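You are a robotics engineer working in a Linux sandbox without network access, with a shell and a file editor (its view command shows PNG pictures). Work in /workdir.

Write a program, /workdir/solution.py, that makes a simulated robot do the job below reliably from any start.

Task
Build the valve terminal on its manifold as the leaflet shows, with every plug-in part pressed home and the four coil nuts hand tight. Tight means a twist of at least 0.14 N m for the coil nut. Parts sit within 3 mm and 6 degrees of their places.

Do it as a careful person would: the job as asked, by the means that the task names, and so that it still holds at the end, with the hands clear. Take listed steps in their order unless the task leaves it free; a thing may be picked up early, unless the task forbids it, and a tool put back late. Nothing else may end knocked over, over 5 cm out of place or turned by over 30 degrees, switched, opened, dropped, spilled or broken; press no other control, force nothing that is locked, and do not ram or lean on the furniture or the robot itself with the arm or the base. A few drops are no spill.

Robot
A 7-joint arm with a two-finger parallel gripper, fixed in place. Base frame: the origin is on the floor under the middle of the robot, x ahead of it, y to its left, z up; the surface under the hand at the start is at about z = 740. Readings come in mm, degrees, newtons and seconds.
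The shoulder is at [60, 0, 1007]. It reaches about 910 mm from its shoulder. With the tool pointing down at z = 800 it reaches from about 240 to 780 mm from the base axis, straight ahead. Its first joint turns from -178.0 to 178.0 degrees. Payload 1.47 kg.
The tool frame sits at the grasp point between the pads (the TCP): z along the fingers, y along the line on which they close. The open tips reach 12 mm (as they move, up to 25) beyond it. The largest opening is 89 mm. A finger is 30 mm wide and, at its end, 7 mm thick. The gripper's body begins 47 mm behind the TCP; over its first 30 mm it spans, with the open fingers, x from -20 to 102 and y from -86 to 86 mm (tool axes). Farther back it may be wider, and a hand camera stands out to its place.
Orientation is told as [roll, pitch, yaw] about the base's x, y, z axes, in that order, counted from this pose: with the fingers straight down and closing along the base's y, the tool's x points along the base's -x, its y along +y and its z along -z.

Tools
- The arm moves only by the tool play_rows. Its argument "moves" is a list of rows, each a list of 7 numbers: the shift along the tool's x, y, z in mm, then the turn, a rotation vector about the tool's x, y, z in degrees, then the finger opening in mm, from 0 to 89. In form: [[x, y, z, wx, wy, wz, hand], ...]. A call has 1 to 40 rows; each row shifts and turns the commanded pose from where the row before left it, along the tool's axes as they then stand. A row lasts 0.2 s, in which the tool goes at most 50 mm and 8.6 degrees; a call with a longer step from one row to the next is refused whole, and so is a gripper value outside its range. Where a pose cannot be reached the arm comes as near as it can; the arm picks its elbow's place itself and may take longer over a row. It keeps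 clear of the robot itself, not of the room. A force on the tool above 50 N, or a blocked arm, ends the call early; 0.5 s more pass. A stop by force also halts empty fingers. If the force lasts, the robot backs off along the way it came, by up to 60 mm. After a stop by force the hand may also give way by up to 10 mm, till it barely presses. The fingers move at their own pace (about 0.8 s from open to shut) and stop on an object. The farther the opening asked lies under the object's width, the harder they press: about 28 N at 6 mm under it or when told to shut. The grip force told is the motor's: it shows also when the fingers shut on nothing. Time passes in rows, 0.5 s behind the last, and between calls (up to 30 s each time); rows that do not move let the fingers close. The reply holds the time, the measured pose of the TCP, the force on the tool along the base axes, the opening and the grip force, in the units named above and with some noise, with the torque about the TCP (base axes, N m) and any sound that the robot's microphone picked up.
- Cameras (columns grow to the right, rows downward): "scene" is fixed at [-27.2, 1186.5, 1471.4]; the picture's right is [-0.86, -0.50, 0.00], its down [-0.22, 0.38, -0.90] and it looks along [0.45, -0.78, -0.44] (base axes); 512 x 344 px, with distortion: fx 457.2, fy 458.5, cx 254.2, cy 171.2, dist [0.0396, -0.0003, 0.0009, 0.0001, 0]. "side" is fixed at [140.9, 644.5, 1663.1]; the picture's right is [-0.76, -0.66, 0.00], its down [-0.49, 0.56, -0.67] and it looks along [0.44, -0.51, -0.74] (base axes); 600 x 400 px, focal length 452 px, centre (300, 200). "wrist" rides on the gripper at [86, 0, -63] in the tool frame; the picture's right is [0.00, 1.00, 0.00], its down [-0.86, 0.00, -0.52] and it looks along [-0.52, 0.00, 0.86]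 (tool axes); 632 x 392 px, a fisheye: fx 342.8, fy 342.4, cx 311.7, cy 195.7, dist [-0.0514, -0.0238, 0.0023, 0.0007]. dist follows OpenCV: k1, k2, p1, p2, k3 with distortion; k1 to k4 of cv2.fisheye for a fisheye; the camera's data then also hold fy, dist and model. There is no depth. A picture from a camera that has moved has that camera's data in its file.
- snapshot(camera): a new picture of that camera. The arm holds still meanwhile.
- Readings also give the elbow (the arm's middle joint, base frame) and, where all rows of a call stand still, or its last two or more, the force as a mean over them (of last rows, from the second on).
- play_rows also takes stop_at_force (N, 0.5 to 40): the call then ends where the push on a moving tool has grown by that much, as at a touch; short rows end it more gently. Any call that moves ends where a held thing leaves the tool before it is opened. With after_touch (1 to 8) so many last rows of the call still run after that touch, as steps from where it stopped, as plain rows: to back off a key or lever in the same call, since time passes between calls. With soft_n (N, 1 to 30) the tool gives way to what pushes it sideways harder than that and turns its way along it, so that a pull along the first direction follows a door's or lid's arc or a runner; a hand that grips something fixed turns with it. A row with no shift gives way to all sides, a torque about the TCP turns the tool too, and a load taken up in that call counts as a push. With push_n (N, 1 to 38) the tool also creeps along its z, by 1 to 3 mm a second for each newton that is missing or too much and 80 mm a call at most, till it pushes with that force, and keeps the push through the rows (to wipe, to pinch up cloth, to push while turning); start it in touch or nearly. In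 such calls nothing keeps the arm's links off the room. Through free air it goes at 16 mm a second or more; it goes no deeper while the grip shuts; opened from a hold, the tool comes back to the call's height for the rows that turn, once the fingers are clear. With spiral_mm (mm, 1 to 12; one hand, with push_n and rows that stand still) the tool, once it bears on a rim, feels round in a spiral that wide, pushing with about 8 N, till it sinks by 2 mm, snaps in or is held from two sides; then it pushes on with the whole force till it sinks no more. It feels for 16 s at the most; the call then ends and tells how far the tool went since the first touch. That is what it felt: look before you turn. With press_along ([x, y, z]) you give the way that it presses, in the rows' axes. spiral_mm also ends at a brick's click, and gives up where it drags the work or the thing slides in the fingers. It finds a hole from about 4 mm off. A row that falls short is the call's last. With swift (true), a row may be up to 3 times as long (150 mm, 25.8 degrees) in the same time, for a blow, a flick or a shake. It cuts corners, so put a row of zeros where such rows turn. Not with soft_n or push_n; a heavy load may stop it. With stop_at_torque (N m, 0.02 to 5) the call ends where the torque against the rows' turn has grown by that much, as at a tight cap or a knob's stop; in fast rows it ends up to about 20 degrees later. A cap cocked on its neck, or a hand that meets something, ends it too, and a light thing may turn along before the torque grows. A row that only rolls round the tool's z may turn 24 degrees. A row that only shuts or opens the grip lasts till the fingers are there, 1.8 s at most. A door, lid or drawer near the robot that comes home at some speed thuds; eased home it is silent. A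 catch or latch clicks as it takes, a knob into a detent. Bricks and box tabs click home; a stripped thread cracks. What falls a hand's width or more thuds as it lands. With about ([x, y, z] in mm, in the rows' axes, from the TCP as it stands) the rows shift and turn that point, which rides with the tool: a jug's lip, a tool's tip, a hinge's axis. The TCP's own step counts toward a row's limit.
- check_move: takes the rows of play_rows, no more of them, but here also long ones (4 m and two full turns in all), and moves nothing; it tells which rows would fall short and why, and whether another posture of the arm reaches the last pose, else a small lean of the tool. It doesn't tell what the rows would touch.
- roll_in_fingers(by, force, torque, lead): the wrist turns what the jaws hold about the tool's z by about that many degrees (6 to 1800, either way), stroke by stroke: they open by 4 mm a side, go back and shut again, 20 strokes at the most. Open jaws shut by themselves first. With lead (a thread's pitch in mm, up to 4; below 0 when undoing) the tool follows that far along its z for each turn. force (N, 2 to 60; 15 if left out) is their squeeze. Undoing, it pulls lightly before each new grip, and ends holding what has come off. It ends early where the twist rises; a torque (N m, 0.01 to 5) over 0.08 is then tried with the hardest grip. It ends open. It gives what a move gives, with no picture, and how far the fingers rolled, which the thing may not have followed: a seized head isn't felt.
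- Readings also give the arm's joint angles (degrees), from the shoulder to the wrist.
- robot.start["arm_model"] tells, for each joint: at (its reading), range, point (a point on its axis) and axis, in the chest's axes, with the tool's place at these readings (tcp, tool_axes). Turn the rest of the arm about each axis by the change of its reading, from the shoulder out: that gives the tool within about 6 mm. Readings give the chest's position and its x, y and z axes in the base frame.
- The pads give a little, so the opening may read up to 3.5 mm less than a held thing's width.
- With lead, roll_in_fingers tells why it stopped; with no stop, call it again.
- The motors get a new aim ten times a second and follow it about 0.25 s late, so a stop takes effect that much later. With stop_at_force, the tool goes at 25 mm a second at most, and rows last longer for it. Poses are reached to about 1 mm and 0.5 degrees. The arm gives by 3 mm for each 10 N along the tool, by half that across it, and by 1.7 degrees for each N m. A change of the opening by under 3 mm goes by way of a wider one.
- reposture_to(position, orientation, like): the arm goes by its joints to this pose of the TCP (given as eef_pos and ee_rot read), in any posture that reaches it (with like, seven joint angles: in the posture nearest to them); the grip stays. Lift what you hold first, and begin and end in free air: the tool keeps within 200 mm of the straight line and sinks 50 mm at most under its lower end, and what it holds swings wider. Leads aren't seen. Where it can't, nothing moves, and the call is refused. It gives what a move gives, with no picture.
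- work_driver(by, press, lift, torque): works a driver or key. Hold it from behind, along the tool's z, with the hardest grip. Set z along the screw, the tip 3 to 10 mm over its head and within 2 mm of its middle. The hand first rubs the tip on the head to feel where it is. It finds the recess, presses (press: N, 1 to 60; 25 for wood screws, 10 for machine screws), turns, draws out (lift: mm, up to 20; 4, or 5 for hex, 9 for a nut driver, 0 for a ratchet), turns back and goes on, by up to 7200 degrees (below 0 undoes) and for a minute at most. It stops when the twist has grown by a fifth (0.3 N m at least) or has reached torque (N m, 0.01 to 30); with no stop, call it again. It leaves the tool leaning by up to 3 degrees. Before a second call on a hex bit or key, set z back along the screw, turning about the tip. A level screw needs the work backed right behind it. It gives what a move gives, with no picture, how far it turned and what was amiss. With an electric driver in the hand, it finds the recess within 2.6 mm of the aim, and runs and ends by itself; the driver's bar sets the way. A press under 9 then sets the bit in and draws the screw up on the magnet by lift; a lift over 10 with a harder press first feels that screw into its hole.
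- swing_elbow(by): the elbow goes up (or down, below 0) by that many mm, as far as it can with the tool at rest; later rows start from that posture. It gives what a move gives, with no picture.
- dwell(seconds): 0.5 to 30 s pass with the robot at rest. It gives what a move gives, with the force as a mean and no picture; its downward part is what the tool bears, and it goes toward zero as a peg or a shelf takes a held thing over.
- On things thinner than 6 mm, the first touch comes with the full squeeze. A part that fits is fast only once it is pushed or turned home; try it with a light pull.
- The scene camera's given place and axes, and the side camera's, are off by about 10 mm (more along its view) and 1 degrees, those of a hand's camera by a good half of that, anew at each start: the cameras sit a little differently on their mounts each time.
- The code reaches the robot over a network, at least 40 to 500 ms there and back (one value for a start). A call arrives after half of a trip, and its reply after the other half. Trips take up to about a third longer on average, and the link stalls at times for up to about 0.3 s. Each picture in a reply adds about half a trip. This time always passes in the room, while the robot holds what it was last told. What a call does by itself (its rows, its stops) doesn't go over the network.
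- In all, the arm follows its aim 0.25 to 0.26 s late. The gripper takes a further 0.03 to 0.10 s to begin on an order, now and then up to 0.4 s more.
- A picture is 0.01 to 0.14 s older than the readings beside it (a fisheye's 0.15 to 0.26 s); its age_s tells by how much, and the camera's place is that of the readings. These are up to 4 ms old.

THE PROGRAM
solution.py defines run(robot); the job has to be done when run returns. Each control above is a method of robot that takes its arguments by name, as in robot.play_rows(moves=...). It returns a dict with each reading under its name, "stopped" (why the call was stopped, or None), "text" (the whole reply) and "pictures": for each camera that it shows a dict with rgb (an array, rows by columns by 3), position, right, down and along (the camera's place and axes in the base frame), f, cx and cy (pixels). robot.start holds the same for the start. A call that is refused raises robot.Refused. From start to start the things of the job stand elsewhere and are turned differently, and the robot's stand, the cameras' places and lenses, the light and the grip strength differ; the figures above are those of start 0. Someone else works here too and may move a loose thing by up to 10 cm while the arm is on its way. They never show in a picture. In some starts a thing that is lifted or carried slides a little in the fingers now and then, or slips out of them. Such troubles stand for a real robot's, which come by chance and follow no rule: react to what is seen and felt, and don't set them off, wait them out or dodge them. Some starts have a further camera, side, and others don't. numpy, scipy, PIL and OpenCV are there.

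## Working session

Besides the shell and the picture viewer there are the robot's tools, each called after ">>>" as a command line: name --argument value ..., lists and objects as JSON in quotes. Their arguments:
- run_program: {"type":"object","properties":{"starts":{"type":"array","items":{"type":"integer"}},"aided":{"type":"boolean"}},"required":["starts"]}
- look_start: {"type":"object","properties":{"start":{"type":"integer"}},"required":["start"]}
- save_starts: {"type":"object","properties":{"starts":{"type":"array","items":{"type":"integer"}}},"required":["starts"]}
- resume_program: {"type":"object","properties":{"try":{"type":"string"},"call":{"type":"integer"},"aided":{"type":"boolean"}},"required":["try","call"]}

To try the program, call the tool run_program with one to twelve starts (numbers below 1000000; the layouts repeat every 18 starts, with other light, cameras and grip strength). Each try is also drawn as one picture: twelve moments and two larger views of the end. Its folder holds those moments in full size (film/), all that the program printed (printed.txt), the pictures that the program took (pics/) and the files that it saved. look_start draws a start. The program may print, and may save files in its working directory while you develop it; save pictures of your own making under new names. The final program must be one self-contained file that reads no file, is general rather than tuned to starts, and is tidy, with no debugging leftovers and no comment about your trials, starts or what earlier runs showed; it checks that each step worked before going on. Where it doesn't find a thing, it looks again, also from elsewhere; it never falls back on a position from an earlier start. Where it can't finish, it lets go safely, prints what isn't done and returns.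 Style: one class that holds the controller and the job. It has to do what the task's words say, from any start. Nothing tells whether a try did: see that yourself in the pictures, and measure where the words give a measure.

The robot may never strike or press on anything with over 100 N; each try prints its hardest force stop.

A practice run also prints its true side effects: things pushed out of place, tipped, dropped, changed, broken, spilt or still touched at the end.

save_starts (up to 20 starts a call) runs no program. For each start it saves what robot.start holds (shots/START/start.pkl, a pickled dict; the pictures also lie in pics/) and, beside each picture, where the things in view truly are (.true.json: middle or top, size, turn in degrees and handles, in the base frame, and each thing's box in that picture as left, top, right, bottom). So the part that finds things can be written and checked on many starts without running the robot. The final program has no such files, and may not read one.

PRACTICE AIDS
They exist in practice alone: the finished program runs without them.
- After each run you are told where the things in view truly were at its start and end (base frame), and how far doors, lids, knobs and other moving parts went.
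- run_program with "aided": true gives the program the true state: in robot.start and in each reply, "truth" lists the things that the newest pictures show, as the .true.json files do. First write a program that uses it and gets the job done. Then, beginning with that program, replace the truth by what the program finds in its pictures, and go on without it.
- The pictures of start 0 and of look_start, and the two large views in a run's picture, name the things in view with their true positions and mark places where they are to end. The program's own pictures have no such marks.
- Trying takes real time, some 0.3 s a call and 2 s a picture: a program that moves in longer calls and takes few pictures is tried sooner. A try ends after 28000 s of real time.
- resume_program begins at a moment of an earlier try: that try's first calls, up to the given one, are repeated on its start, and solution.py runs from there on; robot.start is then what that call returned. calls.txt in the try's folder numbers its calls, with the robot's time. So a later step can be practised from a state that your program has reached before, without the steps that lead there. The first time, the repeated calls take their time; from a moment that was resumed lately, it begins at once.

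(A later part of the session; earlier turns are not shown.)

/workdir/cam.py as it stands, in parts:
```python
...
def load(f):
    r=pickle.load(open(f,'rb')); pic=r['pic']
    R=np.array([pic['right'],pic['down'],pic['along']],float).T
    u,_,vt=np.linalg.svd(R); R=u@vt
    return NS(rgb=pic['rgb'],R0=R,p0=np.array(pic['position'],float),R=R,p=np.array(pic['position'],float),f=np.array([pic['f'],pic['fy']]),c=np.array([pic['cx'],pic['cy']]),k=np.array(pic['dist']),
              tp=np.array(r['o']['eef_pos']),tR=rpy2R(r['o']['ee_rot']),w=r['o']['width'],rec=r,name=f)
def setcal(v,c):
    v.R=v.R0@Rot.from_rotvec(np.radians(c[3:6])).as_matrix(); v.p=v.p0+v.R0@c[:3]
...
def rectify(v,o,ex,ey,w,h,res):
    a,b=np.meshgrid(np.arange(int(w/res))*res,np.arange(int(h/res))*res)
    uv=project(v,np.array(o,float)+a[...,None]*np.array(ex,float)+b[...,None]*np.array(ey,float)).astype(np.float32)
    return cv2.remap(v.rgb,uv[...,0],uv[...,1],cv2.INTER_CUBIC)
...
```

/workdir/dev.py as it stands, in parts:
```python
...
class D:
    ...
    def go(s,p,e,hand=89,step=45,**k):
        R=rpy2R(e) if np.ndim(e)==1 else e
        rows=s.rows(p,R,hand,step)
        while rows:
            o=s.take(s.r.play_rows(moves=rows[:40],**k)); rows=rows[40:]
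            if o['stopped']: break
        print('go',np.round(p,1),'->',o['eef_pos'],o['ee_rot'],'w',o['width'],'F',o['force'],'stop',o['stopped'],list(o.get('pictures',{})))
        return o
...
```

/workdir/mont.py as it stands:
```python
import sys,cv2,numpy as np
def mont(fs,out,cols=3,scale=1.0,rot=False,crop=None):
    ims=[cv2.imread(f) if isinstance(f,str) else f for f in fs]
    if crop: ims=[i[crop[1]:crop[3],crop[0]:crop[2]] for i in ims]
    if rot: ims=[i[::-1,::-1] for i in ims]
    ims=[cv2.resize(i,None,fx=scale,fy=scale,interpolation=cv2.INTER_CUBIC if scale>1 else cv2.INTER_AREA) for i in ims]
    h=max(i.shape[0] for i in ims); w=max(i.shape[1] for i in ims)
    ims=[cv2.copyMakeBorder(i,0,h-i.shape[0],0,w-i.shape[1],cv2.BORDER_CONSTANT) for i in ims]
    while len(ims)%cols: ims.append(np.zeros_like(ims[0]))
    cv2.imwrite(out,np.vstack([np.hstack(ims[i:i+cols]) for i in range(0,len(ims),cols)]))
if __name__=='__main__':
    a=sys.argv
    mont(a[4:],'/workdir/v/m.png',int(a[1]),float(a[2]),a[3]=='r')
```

>>> run_program --starts '[0,4]' --aided true

```text
start 0: the program ran to its end; ended at 86 s after 72 calls; force stops 0; side effects: none; picture: runs/005_start0/film.png
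truly, at the start (base frame, mm): solenoid coil middle [682.0, -116.0, 753.0], turned 56.0 degrees; solenoid coil middle [690.0, -33.0, 753.0], turned -153.0 degrees; solenoid coil middle [832.0, -390.0, 753.0], turned 35.0 degrees; solenoid coil middle [835.0, -301.0, 753.0], turned -18.0 degrees; air valve middle [700.0, 132.0, 768.0], turned 35.0 degrees; coil nut middle [752.0, -84.0, 746.0], turned 15.0 degrees; air valve middle [670.0, 287.0, 772.0], turned 161.0 degrees; coil nut middle [683.0, 62.0, 746.0], turned 144.0 degrees; air valve middle [364.0, 317.0, 768.0], turned 44.0 degrees; coil nut middle [627.0, -278.0, 750.0], turned -140.0 degrees; air valve middle [689.0, 527.0, 768.0], turned 50.0 degrees; coil nut middle [448.0, -45.0, 746.0], turned 13.0 degrees; blanking plate middle [478.0, 27.0, 750.0], turned 90.0 degrees; bus module middle [658.0, 211.0, 769.0], turned 117.0 degrees; silencer middle [533.0, -101.0, 770.0], turned -104.0 degrees; silencer middle [469.0, -265.0, 764.0], turned 42.0 degrees
truly, at the end (base frame, mm): solenoid coil middle [682.0, -116.0, 753.0], turned 56.0 degrees; solenoid coil middle [690.0, -33.0, 753.0], turned -153.0 degrees; solenoid coil middle [832.0, -390.0, 753.0], turned 35.0 degrees; solenoid coil middle [835.0, -301.0, 753.0], turned -18.0 degrees; air valve middle [700.0, 132.0, 768.0], turned 35.0 degrees; coil nut middle [752.0, -84.0, 746.0], turned 15.0 degrees; air valve middle [670.0, 287.0, 772.0], turned 161.0 degrees; coil nut middle [683.0, 62.0, 746.0], turned 144.0 degrees; air valve middle [364.0, 317.0, 768.0], turned 44.0 degrees; coil nut middle [627.0, -278.0, 750.0], turned -140.0 degrees; air valve middle [689.0, 527.0, 768.0], turned 50.0 degrees; coil nut middle [448.0, -45.0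, 746.0], turned 13.0 degrees; blanking plate middle [478.0, 27.0, 750.0], turned 90.0 degrees; bus module middle [658.0, 211.0, 769.0], turned 117.0 degrees; silencer middle [533.0, -101.0, 770.0], turned -104.0 degrees; silencer middle [469.0, -265.0, 764.0], turned 42.0 degrees
one []
go [592.2 100.1 869.6] -> [591.1, 101.0, 870.6] [0.0, 0.3, -179.1] w 88.8 F [-0.8, -0.1, 0.8] stop None []
go [569.3  -7.  864.2] -> [569.0, -7.4, 864.4] [20.0, 9.1, -167.0] w 88.8 F [-0.4, -0.4, 0.3] stop None []
go [580.7 -27.8 869.6] -> [581.4, -28.5, 869.6] [0.0, 0.1, -92.9] w 88.8 F [-0.5, 0.4, 0.1] stop None []
go [569.3 -34.1 869.6] -> [568.8, -32.9, 869.1] [-0.3, -0.2, -28.9] w 88.8 F [-0.5, 0.0, -0.3] stop None []
go [778.9   1.4 963.4] -> [779.0, 0.9, 963.8] [0.2, -20.0, -24.3] w 88.8 F [0.5, 0.3, 0.1] stop None []
go [834.3 -84.5 876.9] -> [833.6, -84.6, 877.0] [-0.1, -20.0, -31.3] w 88.8 F [-0.9, -0.1, -0.7] stop None []
go [832.8   2.6 876.9] -> [832.6, 2.5, 878.0] [-0.2, -20.1, -24.7] w 88.8 F [0.3, -0.3, 0.5] stop None []
go [682.6   2.5 957.9] -> [683.2, 2.6, 956.8] [-0.1, -20.2, -24.7] w 88.8 F [-0.7, 0.1, -1.3] stop None []
go [ 501.7 -358.2  981.9] -> [500.9, -357.1, 982.2] [30.6, 18.2, -113.1] w 88.8 F [0.8, -0.3, -0.5] stop None []
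go [ 546.3 -253.3  973.2] -> [547.7, -254.2, 973.5] [17.6, 21.0, -108.2] w 88.8 F [0.4, -0.4, -0.9] stop None []
go [ 579.5 -119.1  970. ] -> [578.6, -119.1, 969.9] [8.1, 21.9, -98.0] w 88.8 F [-0.9, -0.1, -0.2] stop None []
go [588.5  32.8 969.6] -> [588.8, 31.2, 969.3] [6.0, 22.1, -83.1] w 88.8 F [0.3, -1.1, 0.9] stop None []
go [568.8 179.2 971. ] -> [568.6, 180.5, 971.9] [11.9, 21.6, -63.5] w 88.8 F [-0.2, -0.3, 0.9] stop None []
go [529.7 302.  976.8] -> [530.2, 300.8, 976.3] [24.2, 20.0, -44.5] w 88.8 F [1.1, 0.1, -0.9] stop None []
go [482.  395.1 987.9] -> [482.0, 395.5, 987.3] [36.9, 16.0, -28.3] w 88.8 F [-0.3, 0.5, -0.8] stop None []
go [480.  397.3 987.9] -> [479.0, 397.3, 987.5] [-0.3, 0.2, -136.4] w 88.8 F [-0.1, 0.7, 0.0] stop None []
go [478.1 399.2 987.9] -> [479.5, 398.4, 987.9] [-37.7, 16.4, 114.8] w 88.8 F [0.3, -0.3, -0.7] stop None []
go [524.7 309.6 976.8] -> [524.4, 311.3, 976.0] [-24.1, 19.6, 110.9] w 88.8 F [-0.6, 1.1, -0.7] stop None []
go [565.1 189.5 971. ] -> [565.3, 188.9, 971.9] [-12.1, 21.6, 103.7] w 88.8 F [-0.2, 0.3, -0.2] stop None []
go [587.7  44.1 969.6] -> [587.4, 45.4, 969.2] [-6.1, 22.1, 91.0] w 88.8 F [-0.3, 0.3, -1.2] stop None []
go [ 581.9 -108.1  970. ] -> [580.3, -108.2, 968.3] [-7.7, 21.8, 73.6] w 88.8 F [-0.4, 1.2, -0.2] stop None []
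go [ 550.9 -244.2  973.2] -> [550.9, -243.5, 974.5] [-17.8, 20.9, 54.0] w 88.8 F [0.2, -0.5, 0.4] stop None []
go [ 506.4 -352.3  981.9] -> [507.0, -352.2, 982.5] [-30.8, 17.9, 35.7] w 88.8 F [0.6, 0.9, -0.8] stop None []

start 4: the program ran to its end; ended at 107 s after 72 calls; force stops 0; side effects: none; picture: runs/005_start4/film.png
truly, at the start (base frame, mm): solenoid coil middle [466.0, -289.0, 756.0], turned -9.0 degrees; solenoid coil middle [616.0, -502.0, 757.0], turned 91.0 degrees; solenoid coil middle [685.0, -279.0, 753.0], turned -49.0 degrees; solenoid coil middle [524.0, -495.0, 757.0], turned 80.0 degrees; air valve middle [676.0, -219.0, 768.0], turned 115.0 degrees; coil nut middle [450.0, -747.0, 746.0], turned 48.0 degrees; air valve middle [581.0, 174.0, 772.0], turned -5.0 degrees; coil nut middle [629.0, -380.0, 746.0], turned 1.0 degrees; air valve middle [548.0, 305.0, 768.0], turned -56.0 degrees; coil nut middle [480.0, -343.0, 752.0], turned 112.0 degrees; air valve middle [578.0, 46.0, 772.0], turned 77.0 degrees; coil nut middle [578.0, -636.0, 750.0], turned -63.0 degrees; blanking plate middle [781.0, 51.0, 750.0], turned 140.0 degrees; bus module middle [652.0, -76.0, 766.0], turned 63.0 degrees; silencer middle [631.0, -450.0, 768.0], turned 140.0 degrees; silencer middle [374.0, -429.0, 764.0], turned 142.0 degrees
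truly, at the end (base frame, mm): solenoid coil middle [466.0, -289.0, 756.0], turned -9.0 degrees; solenoid coil middle [616.0, -502.0, 757.0], turned 91.0 degrees; solenoid coil middle [685.0, -279.0, 753.0], turned -49.0 degrees; solenoid coil middle [524.0, -495.0, 757.0], turned 80.0 degrees; air valve middle [676.0, -219.0, 768.0], turned 115.0 degrees; coil nut middle [450.0, -747.0, 746.0], turned 48.0 degrees; air valve middle [581.0, 174.0, 772.0], turned -5.0 degrees; coil nut middle [629.0, -380.0, 746.0], turned 1.0 degrees; air valve middle [548.0, 305.0, 768.0], turned -56.0 degrees; coil nut middle [480.0, -343.0, 752.0], turned 112.0 degrees; air valve middle [578.0, 46.0, 772.0], turned 77.0 degrees; coil nut middle [578.0, -636.0, 750.0], turned -63.0 degrees; blanking plate middle [781.0, 51.0, 750.0], turned 140.0 degrees; bus module middle [652.0, -76.0, 766.0], turned 63.0 degrees; silencer middle [631.0, -450.0, 768.0], turned 140.0 degrees; silencer middle [374.0, -429.0, 764.0], turned 142.0 degrees
] -> [540.4, -167.4, 869.1] [-0.2, 0.0, 151.0] w 88.9 F [-0.7, -1.0, -0.6] stop None []
go [ 536.4 -267.9  864.2] -> [537.9, -268.8, 863.8] [20.0, 9.2, 164.0] w 88.9 F [0.9, 0.7, 0.1] stop None []
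go [ 536.4 -291.6  869.6] -> [535.9, -290.7, 870.3] [0.2, -0.2, -120.9] w 88.9 F [0.1, 0.6, -0.8] stop None []
go [ 523.4 -291.7  869.6] -> [522.5, -291.8, 869.1] [0.3, -0.1, -56.8] w 88.9 F [0.0, 0.1, -0.3] stop None []
go [ 747.2 -233.3  963.4] -> [748.0, -235.1, 963.6] [0.2, -19.7, -43.6] w 88.9 F [0.7, 0.0, 0.4] stop None []
go [ 790.7 -339.1  876.9] -> [780.2, -322.3, 892.1] [0.0, -20.0, -49.1] w 88.9 F [0.5, -0.8, 0.9] stop None []
go [ 788.4 -251.2  876.9] -> [787.7, -251.7, 876.5] [-0.1, -20.2, -44.3] w 88.9 F [0.1, 0.0, -0.4] stop None []
go [ 637.9 -251.2  956.4] -> [638.9, -252.4, 956.4] [0.0, -20.2, -44.3] w 88.9 F [0.3, 0.1, 1.1] stop None []
go [ 402.3 -482.3  999.5] -> [404.3, -482.4, 1000.8] [47.1, 12.7, -121.8] w 88.9 F [-0.4, 0.2, 0.6] stop None []
go [ 447.4 -424.7  985.6] -> [445.8, -423.7, 986.1] [35.3, 16.8, -119.8] w 88.9 F [0.5, -0.1, -0.4] stop None []
go [ 495.2 -338.7  974.2] -> [495.6, -339.1, 973.0] [19.7, 20.5, -117.1] w 88.9 F [0.9, -0.1, 0.3] stop None []
go [ 540.4 -219.5  969.5] -> [540.1, -218.9, 969.0] [5.1, 22.3, -111.6] w 88.9 F [-0.5, 0.5, -0.1] stop None []
go [559.3 -67.7 969.1] -> [558.6, -68.9, 969.5] [-0.3, 22.0, -96.9] w 88.9 F [-0.9, 0.1, 0.9] stop None []
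go [561.1  92.4 969.1] -> [561.7, 91.4, 966.9] [0.1, 22.0, -79.0] w 88.9 F [-0.4, -0.6, 0.2] stop None []
go [536.1 239.3 970. ] -> [536.1, 238.9, 971.9] [8.1, 22.1, -58.3] w 88.9 F [0.0, 0.1, 0.2] stop None []
go [533.5 244.1 972.1] -> [533.7, 244.2, 971.9] [-0.2, 0.0, -152.7] w 88.9 F [-0.4, -0.1, -0.7] stop None []
go [530.9 249.3 970. ] -> [531.4, 249.5, 970.7] [-7.8, 21.9, 112.8] w 88.9 F [-0.3, -0.3, 0.0] stop None []
go [558.9 103.6 969.1] -> [558.4, 103.8, 970.4] [0.0, 22.1, 101.4] w 88.9 F [-0.4, -0.4, 0.7] stop None []
go [560.7 -56.3 969.1] -> [561.0, -56.0, 969.5] [-0.1, 22.2, 82.8] w 88.9 F [-1.0, 0.7, 0.8] stop None []
go [ 545.1 -209.1  969.5] -> [546.3, -208.9, 968.7] [-4.9, 22.0, 63.6] w 88.9 F [-0.5, 0.6, 0.0] stop None []
go [ 501.2 -330.8  974.2] -> [500.4, -331.9, 974.4] [-19.9, 20.7, 42.2] w 88.9 F [0.6, 0.2, 0.2] stop None []
go [ 452.1 -420.4  985.6] -> [452.8, -419.3, 986.3] [-35.1, 17.0, 25.3] w 88.9 F [-0.6, 0.2, 0.0] stop None []
go [ 403.9 -481.1  999.5] -> [403.5, -479.6, 999.0] [-47.2, 12.4, 13.2] w 88.9 F [0.0, 0.1, 1.0] stop None []
```

```bash
cd /workdir; sed -i "s/        print('go',/        print(file=open('log.txt','a'),*('go',/; s/list(o.get('pictures',{})))/))/" dev.py; grep -n "log.txt" dev.py; cat > t2.py <<'EOF'
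from geo import *
from mont import mont
cal=np.load('cal0b.npy'); out=[]
up=np.array([np.sin(np.radians(32)),0,np.cos(np.radians(32))])
for f,y,h,H in(('l1',-80,90,55),('l2',20,95,65),('l0',20,280,200)):
    v=load(f'runs/005_start0/{f}.pkl'); setcal(v,cal)
    out.append(rectify(v,np.array([811,y,745])+up*h,[0,-1,0],-up,115 if f!='l0' else 230,H,0.08 if f!='l0' else .16)[...,::-1])
cv2.imwrite('v/m.png',np.vstack([out[0],out[1]]))
EOF
python3 t2.py
```

```text
26:        print(file=open('log.txt','a'),*('go',np.round(p,1),'->',o['eef_pos'],o['ee_rot'],'w',o['width'],'F',o['force'],'stop',o['stopped'],))
```

View /workdir/v/m.png

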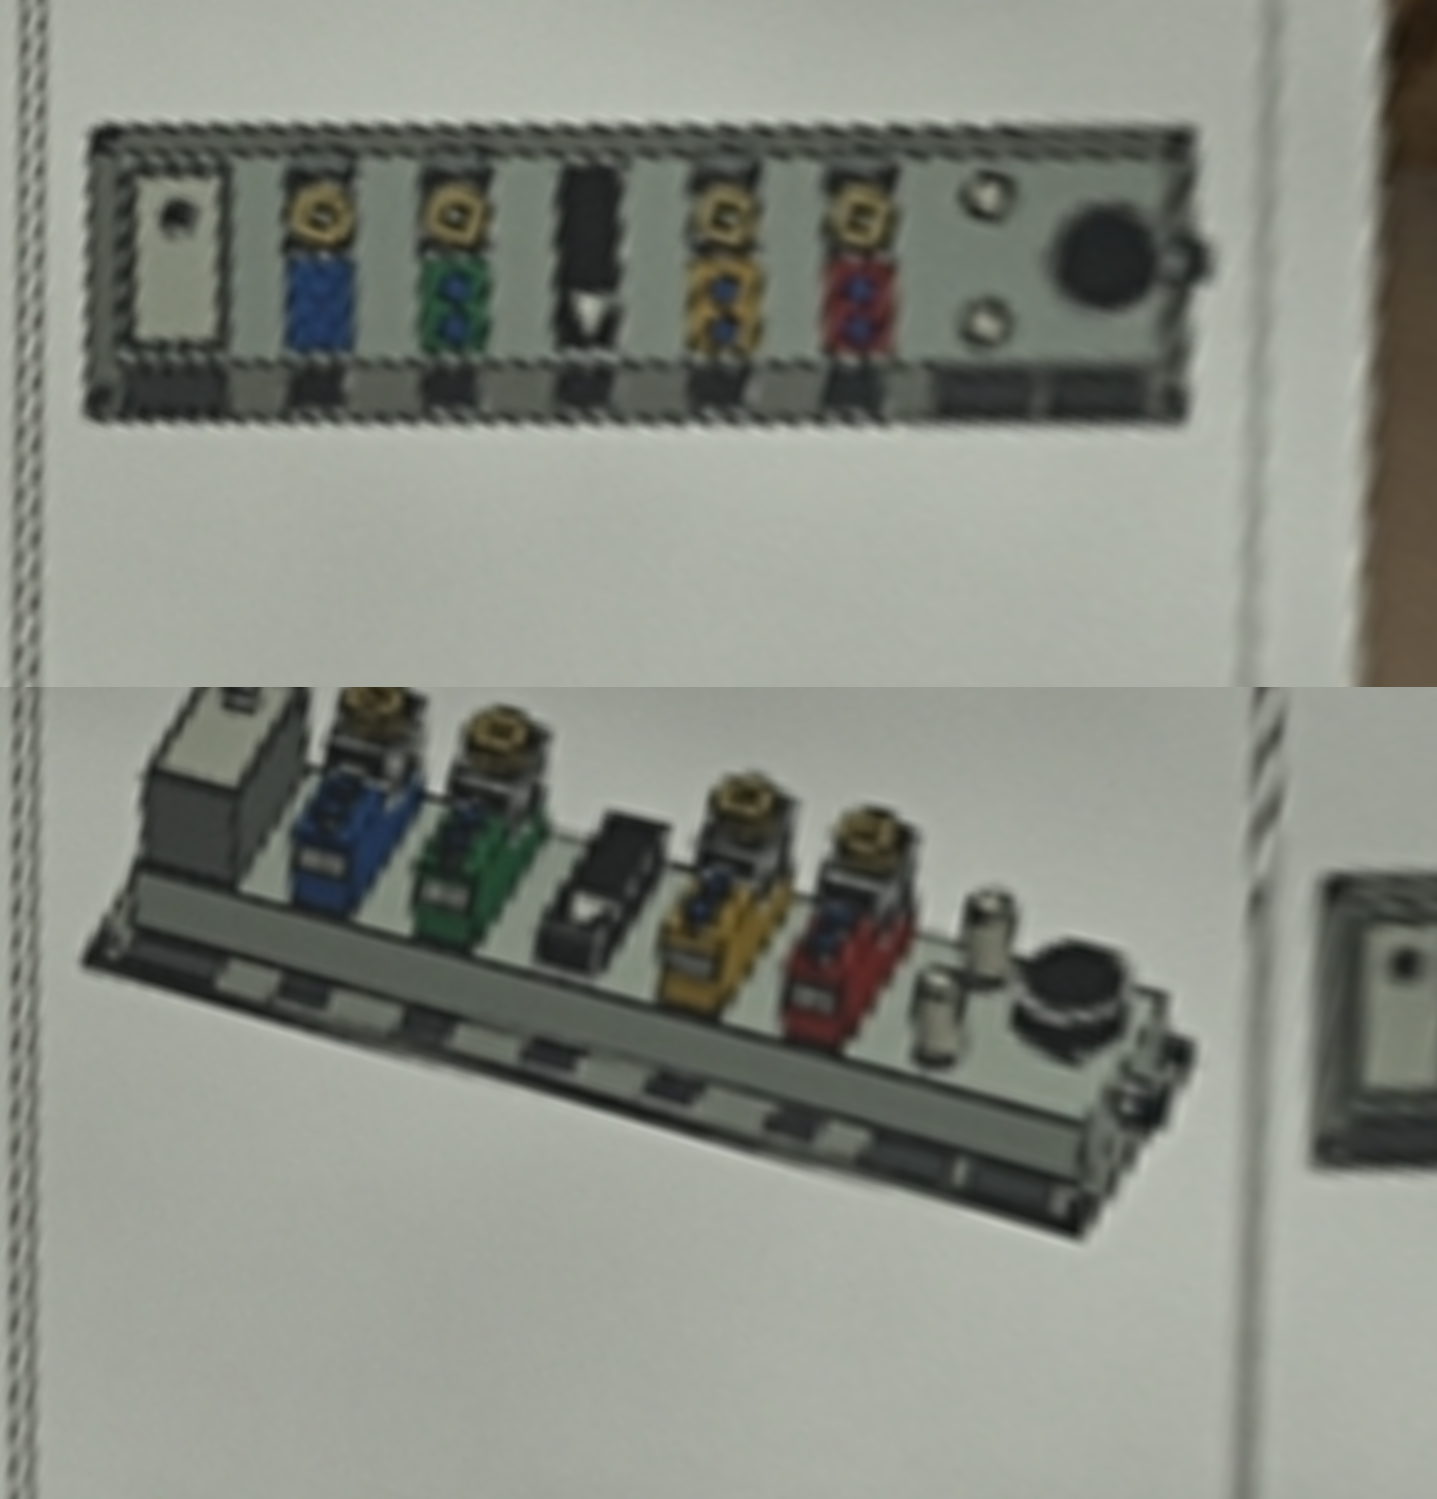

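```bash
cd /workdir
cp t1.py findman_proto.py; cp solution.py collect_proto.py
```

```text
(no output)
```

>>> run_program --starts '[1,2,3,5,6,7,8,9]' --aided true

```text
start 1: the program ran to its end; ended at 78 s after 72 calls; force stops 0; side effects: none; picture: runs/006_start1/film.png
truly, at the start (base frame, mm): solenoid coil middle [673.0, 138.0, 753.0], turned 110.0 degrees; solenoid coil middle [637.0, 12.0, 753.0], turned -83.0 degrees; solenoid coil middle [678.0, -35.0, 753.0], turned -110.0 degrees; solenoid coil middle [494.0, -306.0, 757.0], turned -106.0 degrees; air valve middle [566.0, 403.0, 772.0], turned 49.0 degrees; coil nut middle [432.0, -97.0, 746.0], turned 103.0 degrees; air valve middle [632.0, 216.0, 768.0], turned -94.0 degrees; coil nut middle [596.0, -200.0, 750.0], turned -162.0 degrees; air valve middle [796.0, 387.0, 768.0], turned 171.0 degrees; coil nut middle [492.0, -386.0, 746.0], turned 133.0 degrees; air valve middle [693.0, 270.0, 768.0], turned -87.0 degrees; coil nut middle [417.0, -173.0, 746.0], turned -26.0 degrees; blanking plate middle [504.0, 401.0, 754.0], turned 14.0 degrees; bus module middle [474.0, 639.0, 766.0], turned 73.0 degrees; silencer middle [447.0, -153.0, 748.0], turned 59.0 degrees; silencer middle [800.0, -261.0, 764.0], turned -9.0 degrees
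truly, at the end (base frame, mm): solenoid coil middle [673.0, 138.0, 753.0], turned 110.0 degrees; solenoid coil middle [637.0, 12.0, 753.0], turned -83.0 degrees; solenoid coil middle [678.0, -35.0, 753.0], turned -110.0 degrees; solenoid coil middle [494.0, -306.0, 757.0], turned -106.0 degrees; air valve middle [566.0, 403.0, 772.0], turned 49.0 degrees; coil nut middle [432.0, -97.0, 746.0], turned 103.0 degrees; air valve middle [632.0, 216.0, 768.0], turned -94.0 degrees; coil nut middle [596.0, -200.0, 750.0], turned -162.0 degrees; air valve middle [796.0, 387.0, 768.0], turned 171.0 degrees; coil nut middle [492.0, -386.0, 746.0], turned 133.0 degrees; air valve middle [693.0, 270.0, 768.0], turned -87.0 degrees; coil nut middle [417.0, -173.0, 746.0], turned -26.0 degrees; blanking plate middle [504.0, 401.0, 754.0], turned 14.0 degrees; bus module middle [474.0, 639.0, 766.0], turned 73.0 degrees; silencer middle [447.0, -153.0, 748.0], turned 59.0 degrees; silencer middle [800.0, -261.0, 764.0], turned -9.0 degrees

start 2: the program ran to its end; ended at 107 s after 72 calls; force stops 0; side effects: none; picture: runs/006_start2/film.png
truly, at the start (base frame, mm): solenoid coil middle [335.0, -147.0, 753.0], turned 160.0 degrees; solenoid coil middle [409.0, -194.0, 753.0], turned 125.0 degrees; solenoid coil middle [512.0, -282.0, 757.0], turned 138.0 degrees; solenoid coil middle [783.0, -312.0, 753.0], turned -25.0 degrees; air valve middle [375.0, 182.0, 768.0], turned 132.0 degrees; coil nut middle [492.0, -341.0, 750.0], turned 174.0 degrees; air valve middle [655.0, 188.0, 768.0], turned -30.0 degrees; coil nut middle [612.0, -162.0, 746.0], turned 77.0 degrees; air valve middle [800.0, 414.0, 768.0], turned 114.0 degrees; coil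 nut middle [672.0, 27.0, 746.0], turned 56.0 degrees; air valve middle [476.0, 431.0, 772.0], turned 98.0 degrees; coil nut middle [421.0, -398.0, 746.0], turned -82.0 degrees; blanking plate middle [420.0, 81.0, 750.0], turned 167.0 degrees; bus module middle [785.0, 280.0, 766.0], turned 63.0 degrees; silencer middle [386.0, -350.0, 764.0], turned -6.0 degrees; silencer middle [445.0, 17.0, 764.0], turned -142.0 degrees
truly, at the end (base frame, mm): solenoid coil middle [335.0, -147.0, 753.0], turned 160.0 degrees; solenoid coil middle [409.0, -194.0, 753.0], turned 125.0 degrees; solenoid coil middle [512.0, -282.0, 757.0], turned 138.0 degrees; solenoid coil middle [783.0, -312.0, 753.0], turned -25.0 degrees; air valve middle [375.0, 182.0, 768.0], turned 132.0 degrees; coil nut middle [492.0, -341.0, 750.0], turned 174.0 degrees; air valve middle [655.0, 188.0, 768.0], turned -30.0 degrees; coil nut middle [612.0, -162.0, 746.0], turned 77.0 degrees; air valve middle [800.0, 414.0, 768.0], turned 114.0 degrees; coil nut middle [672.0, 27.0, 746.0], turned 56.0 degrees; air valve middle [476.0, 431.0, 772.0], turned 98.0 degrees; coil nut middle [421.0, -398.0, 746.0], turned -82.0 degrees; blanking plate middle [420.0, 81.0, 750.0], turned 167.0 degrees; bus module middle [785.0, 280.0, 766.0], turned 63.0 degrees; silencer middle [386.0, -350.0, 764.0], turned -6.0 degrees; silencer middle [445.0, 17.0, 764.0], turned -142.0 degrees

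start 3: the program ran to its end; ended at 84 s after 72 calls; force stops 0; side effects: none; picture: runs/006_start3/film.png
truly, at the start (base frame, mm): solenoid coil middle [674.0, -206.0, 753.0], turned 95.0 degrees; solenoid coil middle [604.0, -567.0, 753.0], turned 178.0 degrees; solenoid coil middle [417.0, -439.0, 753.0], turned -127.0 degrees; solenoid coil middle [328.0, -173.0, 753.0], turned 101.0 degrees; air valve middle [680.0, -98.0, 768.0], turned -30.0 degrees; coil nut middle [378.0, -37.0, 746.0], turned -35.0 degrees; air valve middle [727.0, 209.0, 768.0], turned -2.0 degrees; coil nut middle [742.0, -457.0, 746.0], turned 152.0 degrees; air valve middle [752.0, 397.0, 768.0], turned -135.0 degrees; coil nut middle [416.0, -554.0, 746.0], turned 28.0 degrees; air valve middle [482.0, 143.0, 774.0], turned -26.0 degrees; coil nut middle [722.0, -304.0, 746.0], turned -61.0 degrees; blanking plate middle [434.0, 353.0, 754.0], turned -158.0 degrees; bus module middle [646.0, 150.0, 766.0], turned -129.0 degrees; silencer middle [478.0, -317.0, 768.0], turned -152.0 degrees; silencer middle [495.0, -481.0, 768.0], turned -85.0 degrees
truly, at the end (base frame, mm): solenoid coil middle [674.0, -206.0, 753.0], turned 95.0 degrees; solenoid coil middle [604.0, -567.0, 753.0], turned 178.0 degrees; solenoid coil middle [417.0, -439.0, 753.0], turned -127.0 degrees; solenoid coil middle [328.0, -173.0, 753.0], turned 101.0 degrees; air valve middle [680.0, -98.0, 768.0], turned -30.0 degrees; coil nut middle [378.0, -37.0, 746.0], turned -35.0 degrees; air valve middle [727.0, 209.0, 768.0], turned -2.0 degrees; coil nut middle [742.0, -457.0, 746.0], turned 152.0 degrees; air valve middle [752.0, 397.0, 768.0], turned -135.0 degrees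; coil nut middle [416.0, -554.0, 746.0], turned 28.0 degrees; air valve middle [482.0, 143.0, 774.0], turned -26.0 degrees; coil nut middle [722.0, -304.0, 746.0], turned -61.0 degrees; blanking plate middle [434.0, 353.0, 754.0], turned -158.0 degrees; bus module middle [646.0, 150.0, 766.0], turned -129.0 degrees; silencer middle [478.0, -317.0, 768.0], turned -152.0 degrees; silencer middle [495.0, -481.0, 768.0], turned -85.0 degrees

start 5: the program ran to its end; ended at 86 s after 73 calls; force stops 0; side effects: none; picture: runs/006_start5/film.png
truly, at the start (base frame, mm): solenoid coil middle [612.0, 164.0, 753.0], turned 87.0 degrees; solenoid coil middle [348.0, -234.0, 753.0], turned 130.0 degrees; solenoid coil middle [508.0, -332.0, 757.0], turned -1.0 degrees; solenoid coil middle [818.0, -187.0, 753.0], turned 160.0 degrees; air valve middle [681.0, 136.0, 768.0], turned 47.0 degrees; coil nut middle [408.0, -303.0, 746.0], turned 108.0 degrees; air valve middle [536.0, 369.0, 772.0], turned 10.0 degrees; coil nut middle [626.0, 39.0, 746.0], turned 154.0 degrees; air valve middle [783.0, 375.0, 768.0], turned -117.0 degrees; coil nut middle [555.0, -421.0, 746.0], turned -41.0 degrees; air valve middle [370.0, 294.0, 768.0], turned -20.0 degrees; coil nut middle [511.0, -127.0, 750.0], turned 36.0 degrees; blanking plate middle [645.0, 446.0, 754.0], turned -76.0 degrees; bus module middle [425.0, 390.0, 766.0], turned 144.0 degrees; silencer middle [707.0, -39.0, 764.0], turned -84.0 degrees; silencer middle [681.0, 13.0, 764.0], turned -137.0 degrees
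truly, at the end (base frame, mm): solenoid coil middle [612.0, 164.0, 753.0], turned 87.0 degrees; solenoid coil middle [348.0, -234.0, 753.0], turned 130.0 degrees; solenoid coil middle [508.0, -332.0, 757.0], turned -1.0 degrees; solenoid coil middle [818.0, -187.0, 753.0], turned 160.0 degrees; air valve middle [681.0, 136.0, 768.0], turned 47.0 degrees; coil nut middle [408.0, -303.0, 746.0], turned 108.0 degrees; air valve middle [536.0, 369.0, 772.0], turned 10.0 degrees; coil nut middle [626.0, 39.0, 746.0], turned 154.0 degrees; air valve middle [783.0, 375.0, 768.0], turned -117.0 degrees; coil nut middle [555.0, -421.0, 746.0], turned -41.0 degrees; air valve middle [370.0, 294.0, 768.0], turned -20.0 degrees; coil nut middle [511.0, -127.0, 750.0], turned 36.0 degrees; blanking plate middle [645.0, 446.0, 754.0], turned -76.0 degrees; bus module middle [425.0, 390.0, 766.0], turned 144.0 degrees; silencer middle [707.0, -39.0, 764.0], turned -84.0 degrees; silencer middle [681.0, 13.0, 764.0], turned -137.0 degrees

start 6: the program ran to its end; ended at 86 s after 72 calls; force stops 0; side effects: none; picture: runs/006_start6/film.png
truly, at the start (base frame, mm): solenoid coil middle [625.0, -134.0, 753.0], turned -176.0 degrees; solenoid coil middle [410.0, -178.0, 753.0], turned 42.0 degrees; solenoid coil middle [617.0, -300.0, 757.0], turned 73.0 degrees; solenoid coil middle [783.0, -278.0, 753.0], turned 154.0 degrees; air valve middle [412.0, 144.0, 768.0], turned 153.0 degrees; coil nut middle [319.0, -324.0, 746.0], turned 32.0 degrees; air valve middle [653.0, 44.0, 768.0], turned -138.0 degrees; coil nut middle [694.0, -124.0, 746.0], turned -3.0 degrees; air valve middle [773.0, 407.0, 768.0], turned -98.0 degrees; coil nut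 middle [373.0, -373.0, 746.0], turned 2.0 degrees; air valve middle [652.0, 134.0, 768.0], turned 25.0 degrees; coil nut middle [508.0, -217.0, 750.0], turned -30.0 degrees; blanking plate middle [385.0, -19.0, 750.0], turned 63.0 degrees; bus module middle [780.0, 331.0, 766.0], turned -135.0 degrees; silencer middle [667.0, -215.0, 768.0], turned 180.0 degrees; silencer middle [391.0, -112.0, 764.0], turned -12.0 degrees
truly, at the end (base frame, mm): solenoid coil middle [625.0, -134.0, 753.0], turned -176.0 degrees; solenoid coil middle [410.0, -178.0, 753.0], turned 42.0 degrees; solenoid coil middle [617.0, -300.0, 757.0], turned 73.0 degrees; solenoid coil middle [783.0, -278.0, 753.0], turned 154.0 degrees; air valve middle [412.0, 144.0, 768.0], turned 153.0 degrees; coil nut middle [319.0, -324.0, 746.0], turned 32.0 degrees; air valve middle [653.0, 44.0, 768.0], turned -138.0 degrees; coil nut middle [694.0, -124.0, 746.0], turned -3.0 degrees; air valve middle [773.0, 407.0, 768.0], turned -98.0 degrees; coil nut middle [373.0, -373.0, 746.0], turned 2.0 degrees; air valve middle [652.0, 134.0, 768.0], turned 25.0 degrees; coil nut middle [508.0, -217.0, 750.0], turned -30.0 degrees; blanking plate middle [385.0, -19.0, 750.0], turned 63.0 degrees; bus module middle [780.0, 331.0, 766.0], turned -135.0 degrees; silencer middle [667.0, -215.0, 768.0], turned 180.0 degrees; silencer middle [391.0, -112.0, 764.0], turned -12.0 degrees

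start 7: the program ran to its end; ended at 92 s after 72 calls; force stops 0; side effects: none; picture: runs/006_start7/film.png
truly, at the start (base frame, mm): solenoid coil middle [729.0, -196.0, 753.0], turned -166.0 degrees; solenoid coil middle [413.0, -314.0, 753.0], turned -150.0 degrees; solenoid coil middle [498.0, -226.0, 757.0], turned -130.0 degrees; solenoid coil middle [663.0, -126.0, 753.0], turned 45.0 degrees; air valve middle [631.0, 139.0, 768.0], turned -43.0 degrees; coil nut middle [677.0, 10.0, 746.0], turned 59.0 degrees; air valve middle [663.0, 466.0, 772.0], turned 120.0 degrees; coil nut middle [568.0, -237.0, 750.0], turned 121.0 degrees; air valve middle [611.0, 586.0, 768.0], turned 57.0 degrees; coil nut middle [326.0, -230.0, 746.0], turned -3.0 degrees; air valve middle [633.0, 220.0, 768.0], turned -13.0 degrees; coil nut middle [492.0, -365.0, 750.0], turned 170.0 degrees; blanking plate middle [332.0, 188.0, 750.0], turned 88.0 degrees; bus module middle [532.0, 548.0, 766.0], turned -13.0 degrees; silencer middle [821.0, -250.0, 764.0], turned 6.0 degrees; silencer middle [568.0, -167.0, 768.0], turned 179.0 degrees
truly, at the end (base frame, mm): solenoid coil middle [729.0, -196.0, 753.0], turned -166.0 degrees; solenoid coil middle [413.0, -314.0, 753.0], turned -150.0 degrees; solenoid coil middle [498.0, -226.0, 757.0], turned -130.0 degrees; solenoid coil middle [663.0, -126.0, 753.0], turned 45.0 degrees; air valve middle [631.0, 139.0, 768.0], turned -43.0 degrees; coil nut middle [677.0, 10.0, 746.0], turned 59.0 degrees; air valve middle [663.0, 466.0, 772.0], turned 120.0 degrees; coil nut middle [568.0, -237.0, 750.0], turned 121.0 degrees; air valve middle [611.0, 586.0, 768.0], turned 57.0 degrees; coil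 nut middle [326.0, -230.0, 746.0], turned -3.0 degrees; air valve middle [633.0, 220.0, 768.0], turned -13.0 degrees; coil nut middle [492.0, -365.0, 750.0], turned 170.0 degrees; blanking plate middle [332.0, 188.0, 750.0], turned 88.0 degrees; bus module middle [532.0, 548.0, 766.0], turned -13.0 degrees; silencer middle [821.0, -250.0, 764.0], turned 6.0 degrees; silencer middle [568.0, -167.0, 768.0], turned 179.0 degrees

start 8: the program ran to its end; ended at 78 s after 72 calls; force stops 0; side effects: none; picture: runs/006_start8/film.png
truly, at the start (base frame, mm): solenoid coil middle [439.0, 18.0, 753.0], turned 110.0 degrees; solenoid coil middle [551.0, -447.0, 753.0], turned -161.0 degrees; solenoid coil middle [473.0, -132.0, 756.0], turned 179.0 degrees; solenoid coil middle [671.0, -48.0, 753.0], turned -32.0 degrees; air valve middle [578.0, 384.0, 772.0], turned 58.0 degrees; coil nut middle [385.0, -37.0, 746.0], turned -64.0 degrees; air valve middle [609.0, 597.0, 768.0], turned -55.0 degrees; coil nut middle [389.0, -365.0, 746.0], turned -141.0 degrees; air valve middle [709.0, 73.0, 768.0], turned -69.0 degrees; coil nut middle [693.0, -412.0, 746.0], turned -81.0 degrees; air valve middle [591.0, 469.0, 772.0], turned 33.0 degrees; coil nut middle [621.0, -98.0, 746.0], turned -87.0 degrees; blanking plate middle [619.0, 261.0, 750.0], turned -69.0 degrees; bus module middle [382.0, 384.0, 766.0], turned -93.0 degrees; silencer middle [836.0, -166.0, 764.0], turned -86.0 degrees; silencer middle [672.0, 7.0, 764.0], turned 28.0 degrees
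truly, at the end (base frame, mm): solenoid coil middle [439.0, 18.0, 753.0], turned 110.0 degrees; solenoid coil middle [551.0, -447.0, 753.0], turned -161.0 degrees; solenoid coil middle [473.0, -132.0, 756.0], turned 179.0 degrees; solenoid coil middle [671.0, -48.0, 753.0], turned -32.0 degrees; air valve middle [578.0, 384.0, 772.0], turned 58.0 degrees; coil nut middle [385.0, -37.0, 746.0], turned -64.0 degrees; air valve middle [609.0, 597.0, 768.0], turned -55.0 degrees; coil nut middle [389.0, -365.0, 746.0], turned -141.0 degrees; air valve middle [709.0, 73.0, 768.0], turned -69.0 degrees; coil nut middle [693.0, -412.0, 746.0], turned -81.0 degrees; air valve middle [591.0, 469.0, 772.0], turned 33.0 degrees; coil nut middle [621.0, -98.0, 746.0], turned -87.0 degrees; blanking plate middle [619.0, 261.0, 750.0], turned -69.0 degrees; bus module middle [382.0, 384.0, 766.0], turned -93.0 degrees; silencer middle [836.0, -166.0, 764.0], turned -86.0 degrees; silencer middle [672.0, 7.0, 764.0], turned 28.0 degrees

start 9: the program ran to its end; ended at 99 s after 72 calls; force stops 0; side effects: none; picture: runs/006_start9/film.png
truly, at the start (base frame, mm): solenoid coil middle [645.0, -18.0, 753.0], turned -167.0 degrees; solenoid coil middle [788.0, -406.0, 753.0], turned -96.0 degrees; solenoid coil middle [585.0, -490.0, 753.0], turned -157.0 degrees; solenoid coil middle [393.0, -198.0, 753.0], turned -17.0 degrees; air valve middle [406.0, 395.0, 768.0], turned -78.0 degrees; coil nut middle [761.0, -267.0, 746.0], turned -131.0 degrees; air valve middle [816.0, 339.0, 768.0], turned -176.0 degrees; coil nut middle [701.0, -117.0, 746.0], turned -70.0 degrees; air valve middle [774.0, 474.0, 768.0], turned 159.0 degrees; coil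 nut middle [444.0, -285.0, 746.0], turned -178.0 degrees; air valve middle [420.0, 242.0, 768.0], turned 137.0 degrees; coil nut middle [586.0, -361.0, 750.0], turned -11.0 degrees; blanking plate middle [621.0, 194.0, 750.0], turned 161.0 degrees; bus module middle [460.0, 566.0, 766.0], turned -172.0 degrees; silencer middle [653.0, 33.0, 764.0], turned 100.0 degrees; silencer middle [425.0, -5.0, 764.0], turned 19.0 degrees
truly, at the end (base frame, mm): solenoid coil middle [645.0, -18.0, 753.0], turned -167.0 degrees; solenoid coil middle [788.0, -406.0, 753.0], turned -96.0 degrees; solenoid coil middle [585.0, -490.0, 753.0], turned -157.0 degrees; solenoid coil middle [393.0, -198.0, 753.0], turned -17.0 degrees; air valve middle [406.0, 395.0, 768.0], turned -78.0 degrees; coil nut middle [761.0, -267.0, 746.0], turned -131.0 degrees; air valve middle [816.0, 339.0, 768.0], turned -176.0 degrees; coil nut middle [701.0, -117.0, 746.0], turned -70.0 degrees; air valve middle [774.0, 474.0, 768.0], turned 159.0 degrees; coil nut middle [444.0, -285.0, 746.0], turned -178.0 degrees; air valve middle [420.0, 242.0, 768.0], turned 137.0 degrees; coil nut middle [586.0, -361.0, 750.0], turned -11.0 degrees; blanking plate middle [621.0, 194.0, 750.0], turned 161.0 degrees; bus module middle [460.0, 566.0, 766.0], turned -172.0 degrees; silencer middle [653.0, 33.0, 764.0], turned 100.0 degrees; silencer middle [425.0, -5.0, 764.0], turned 19.0 degrees
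```

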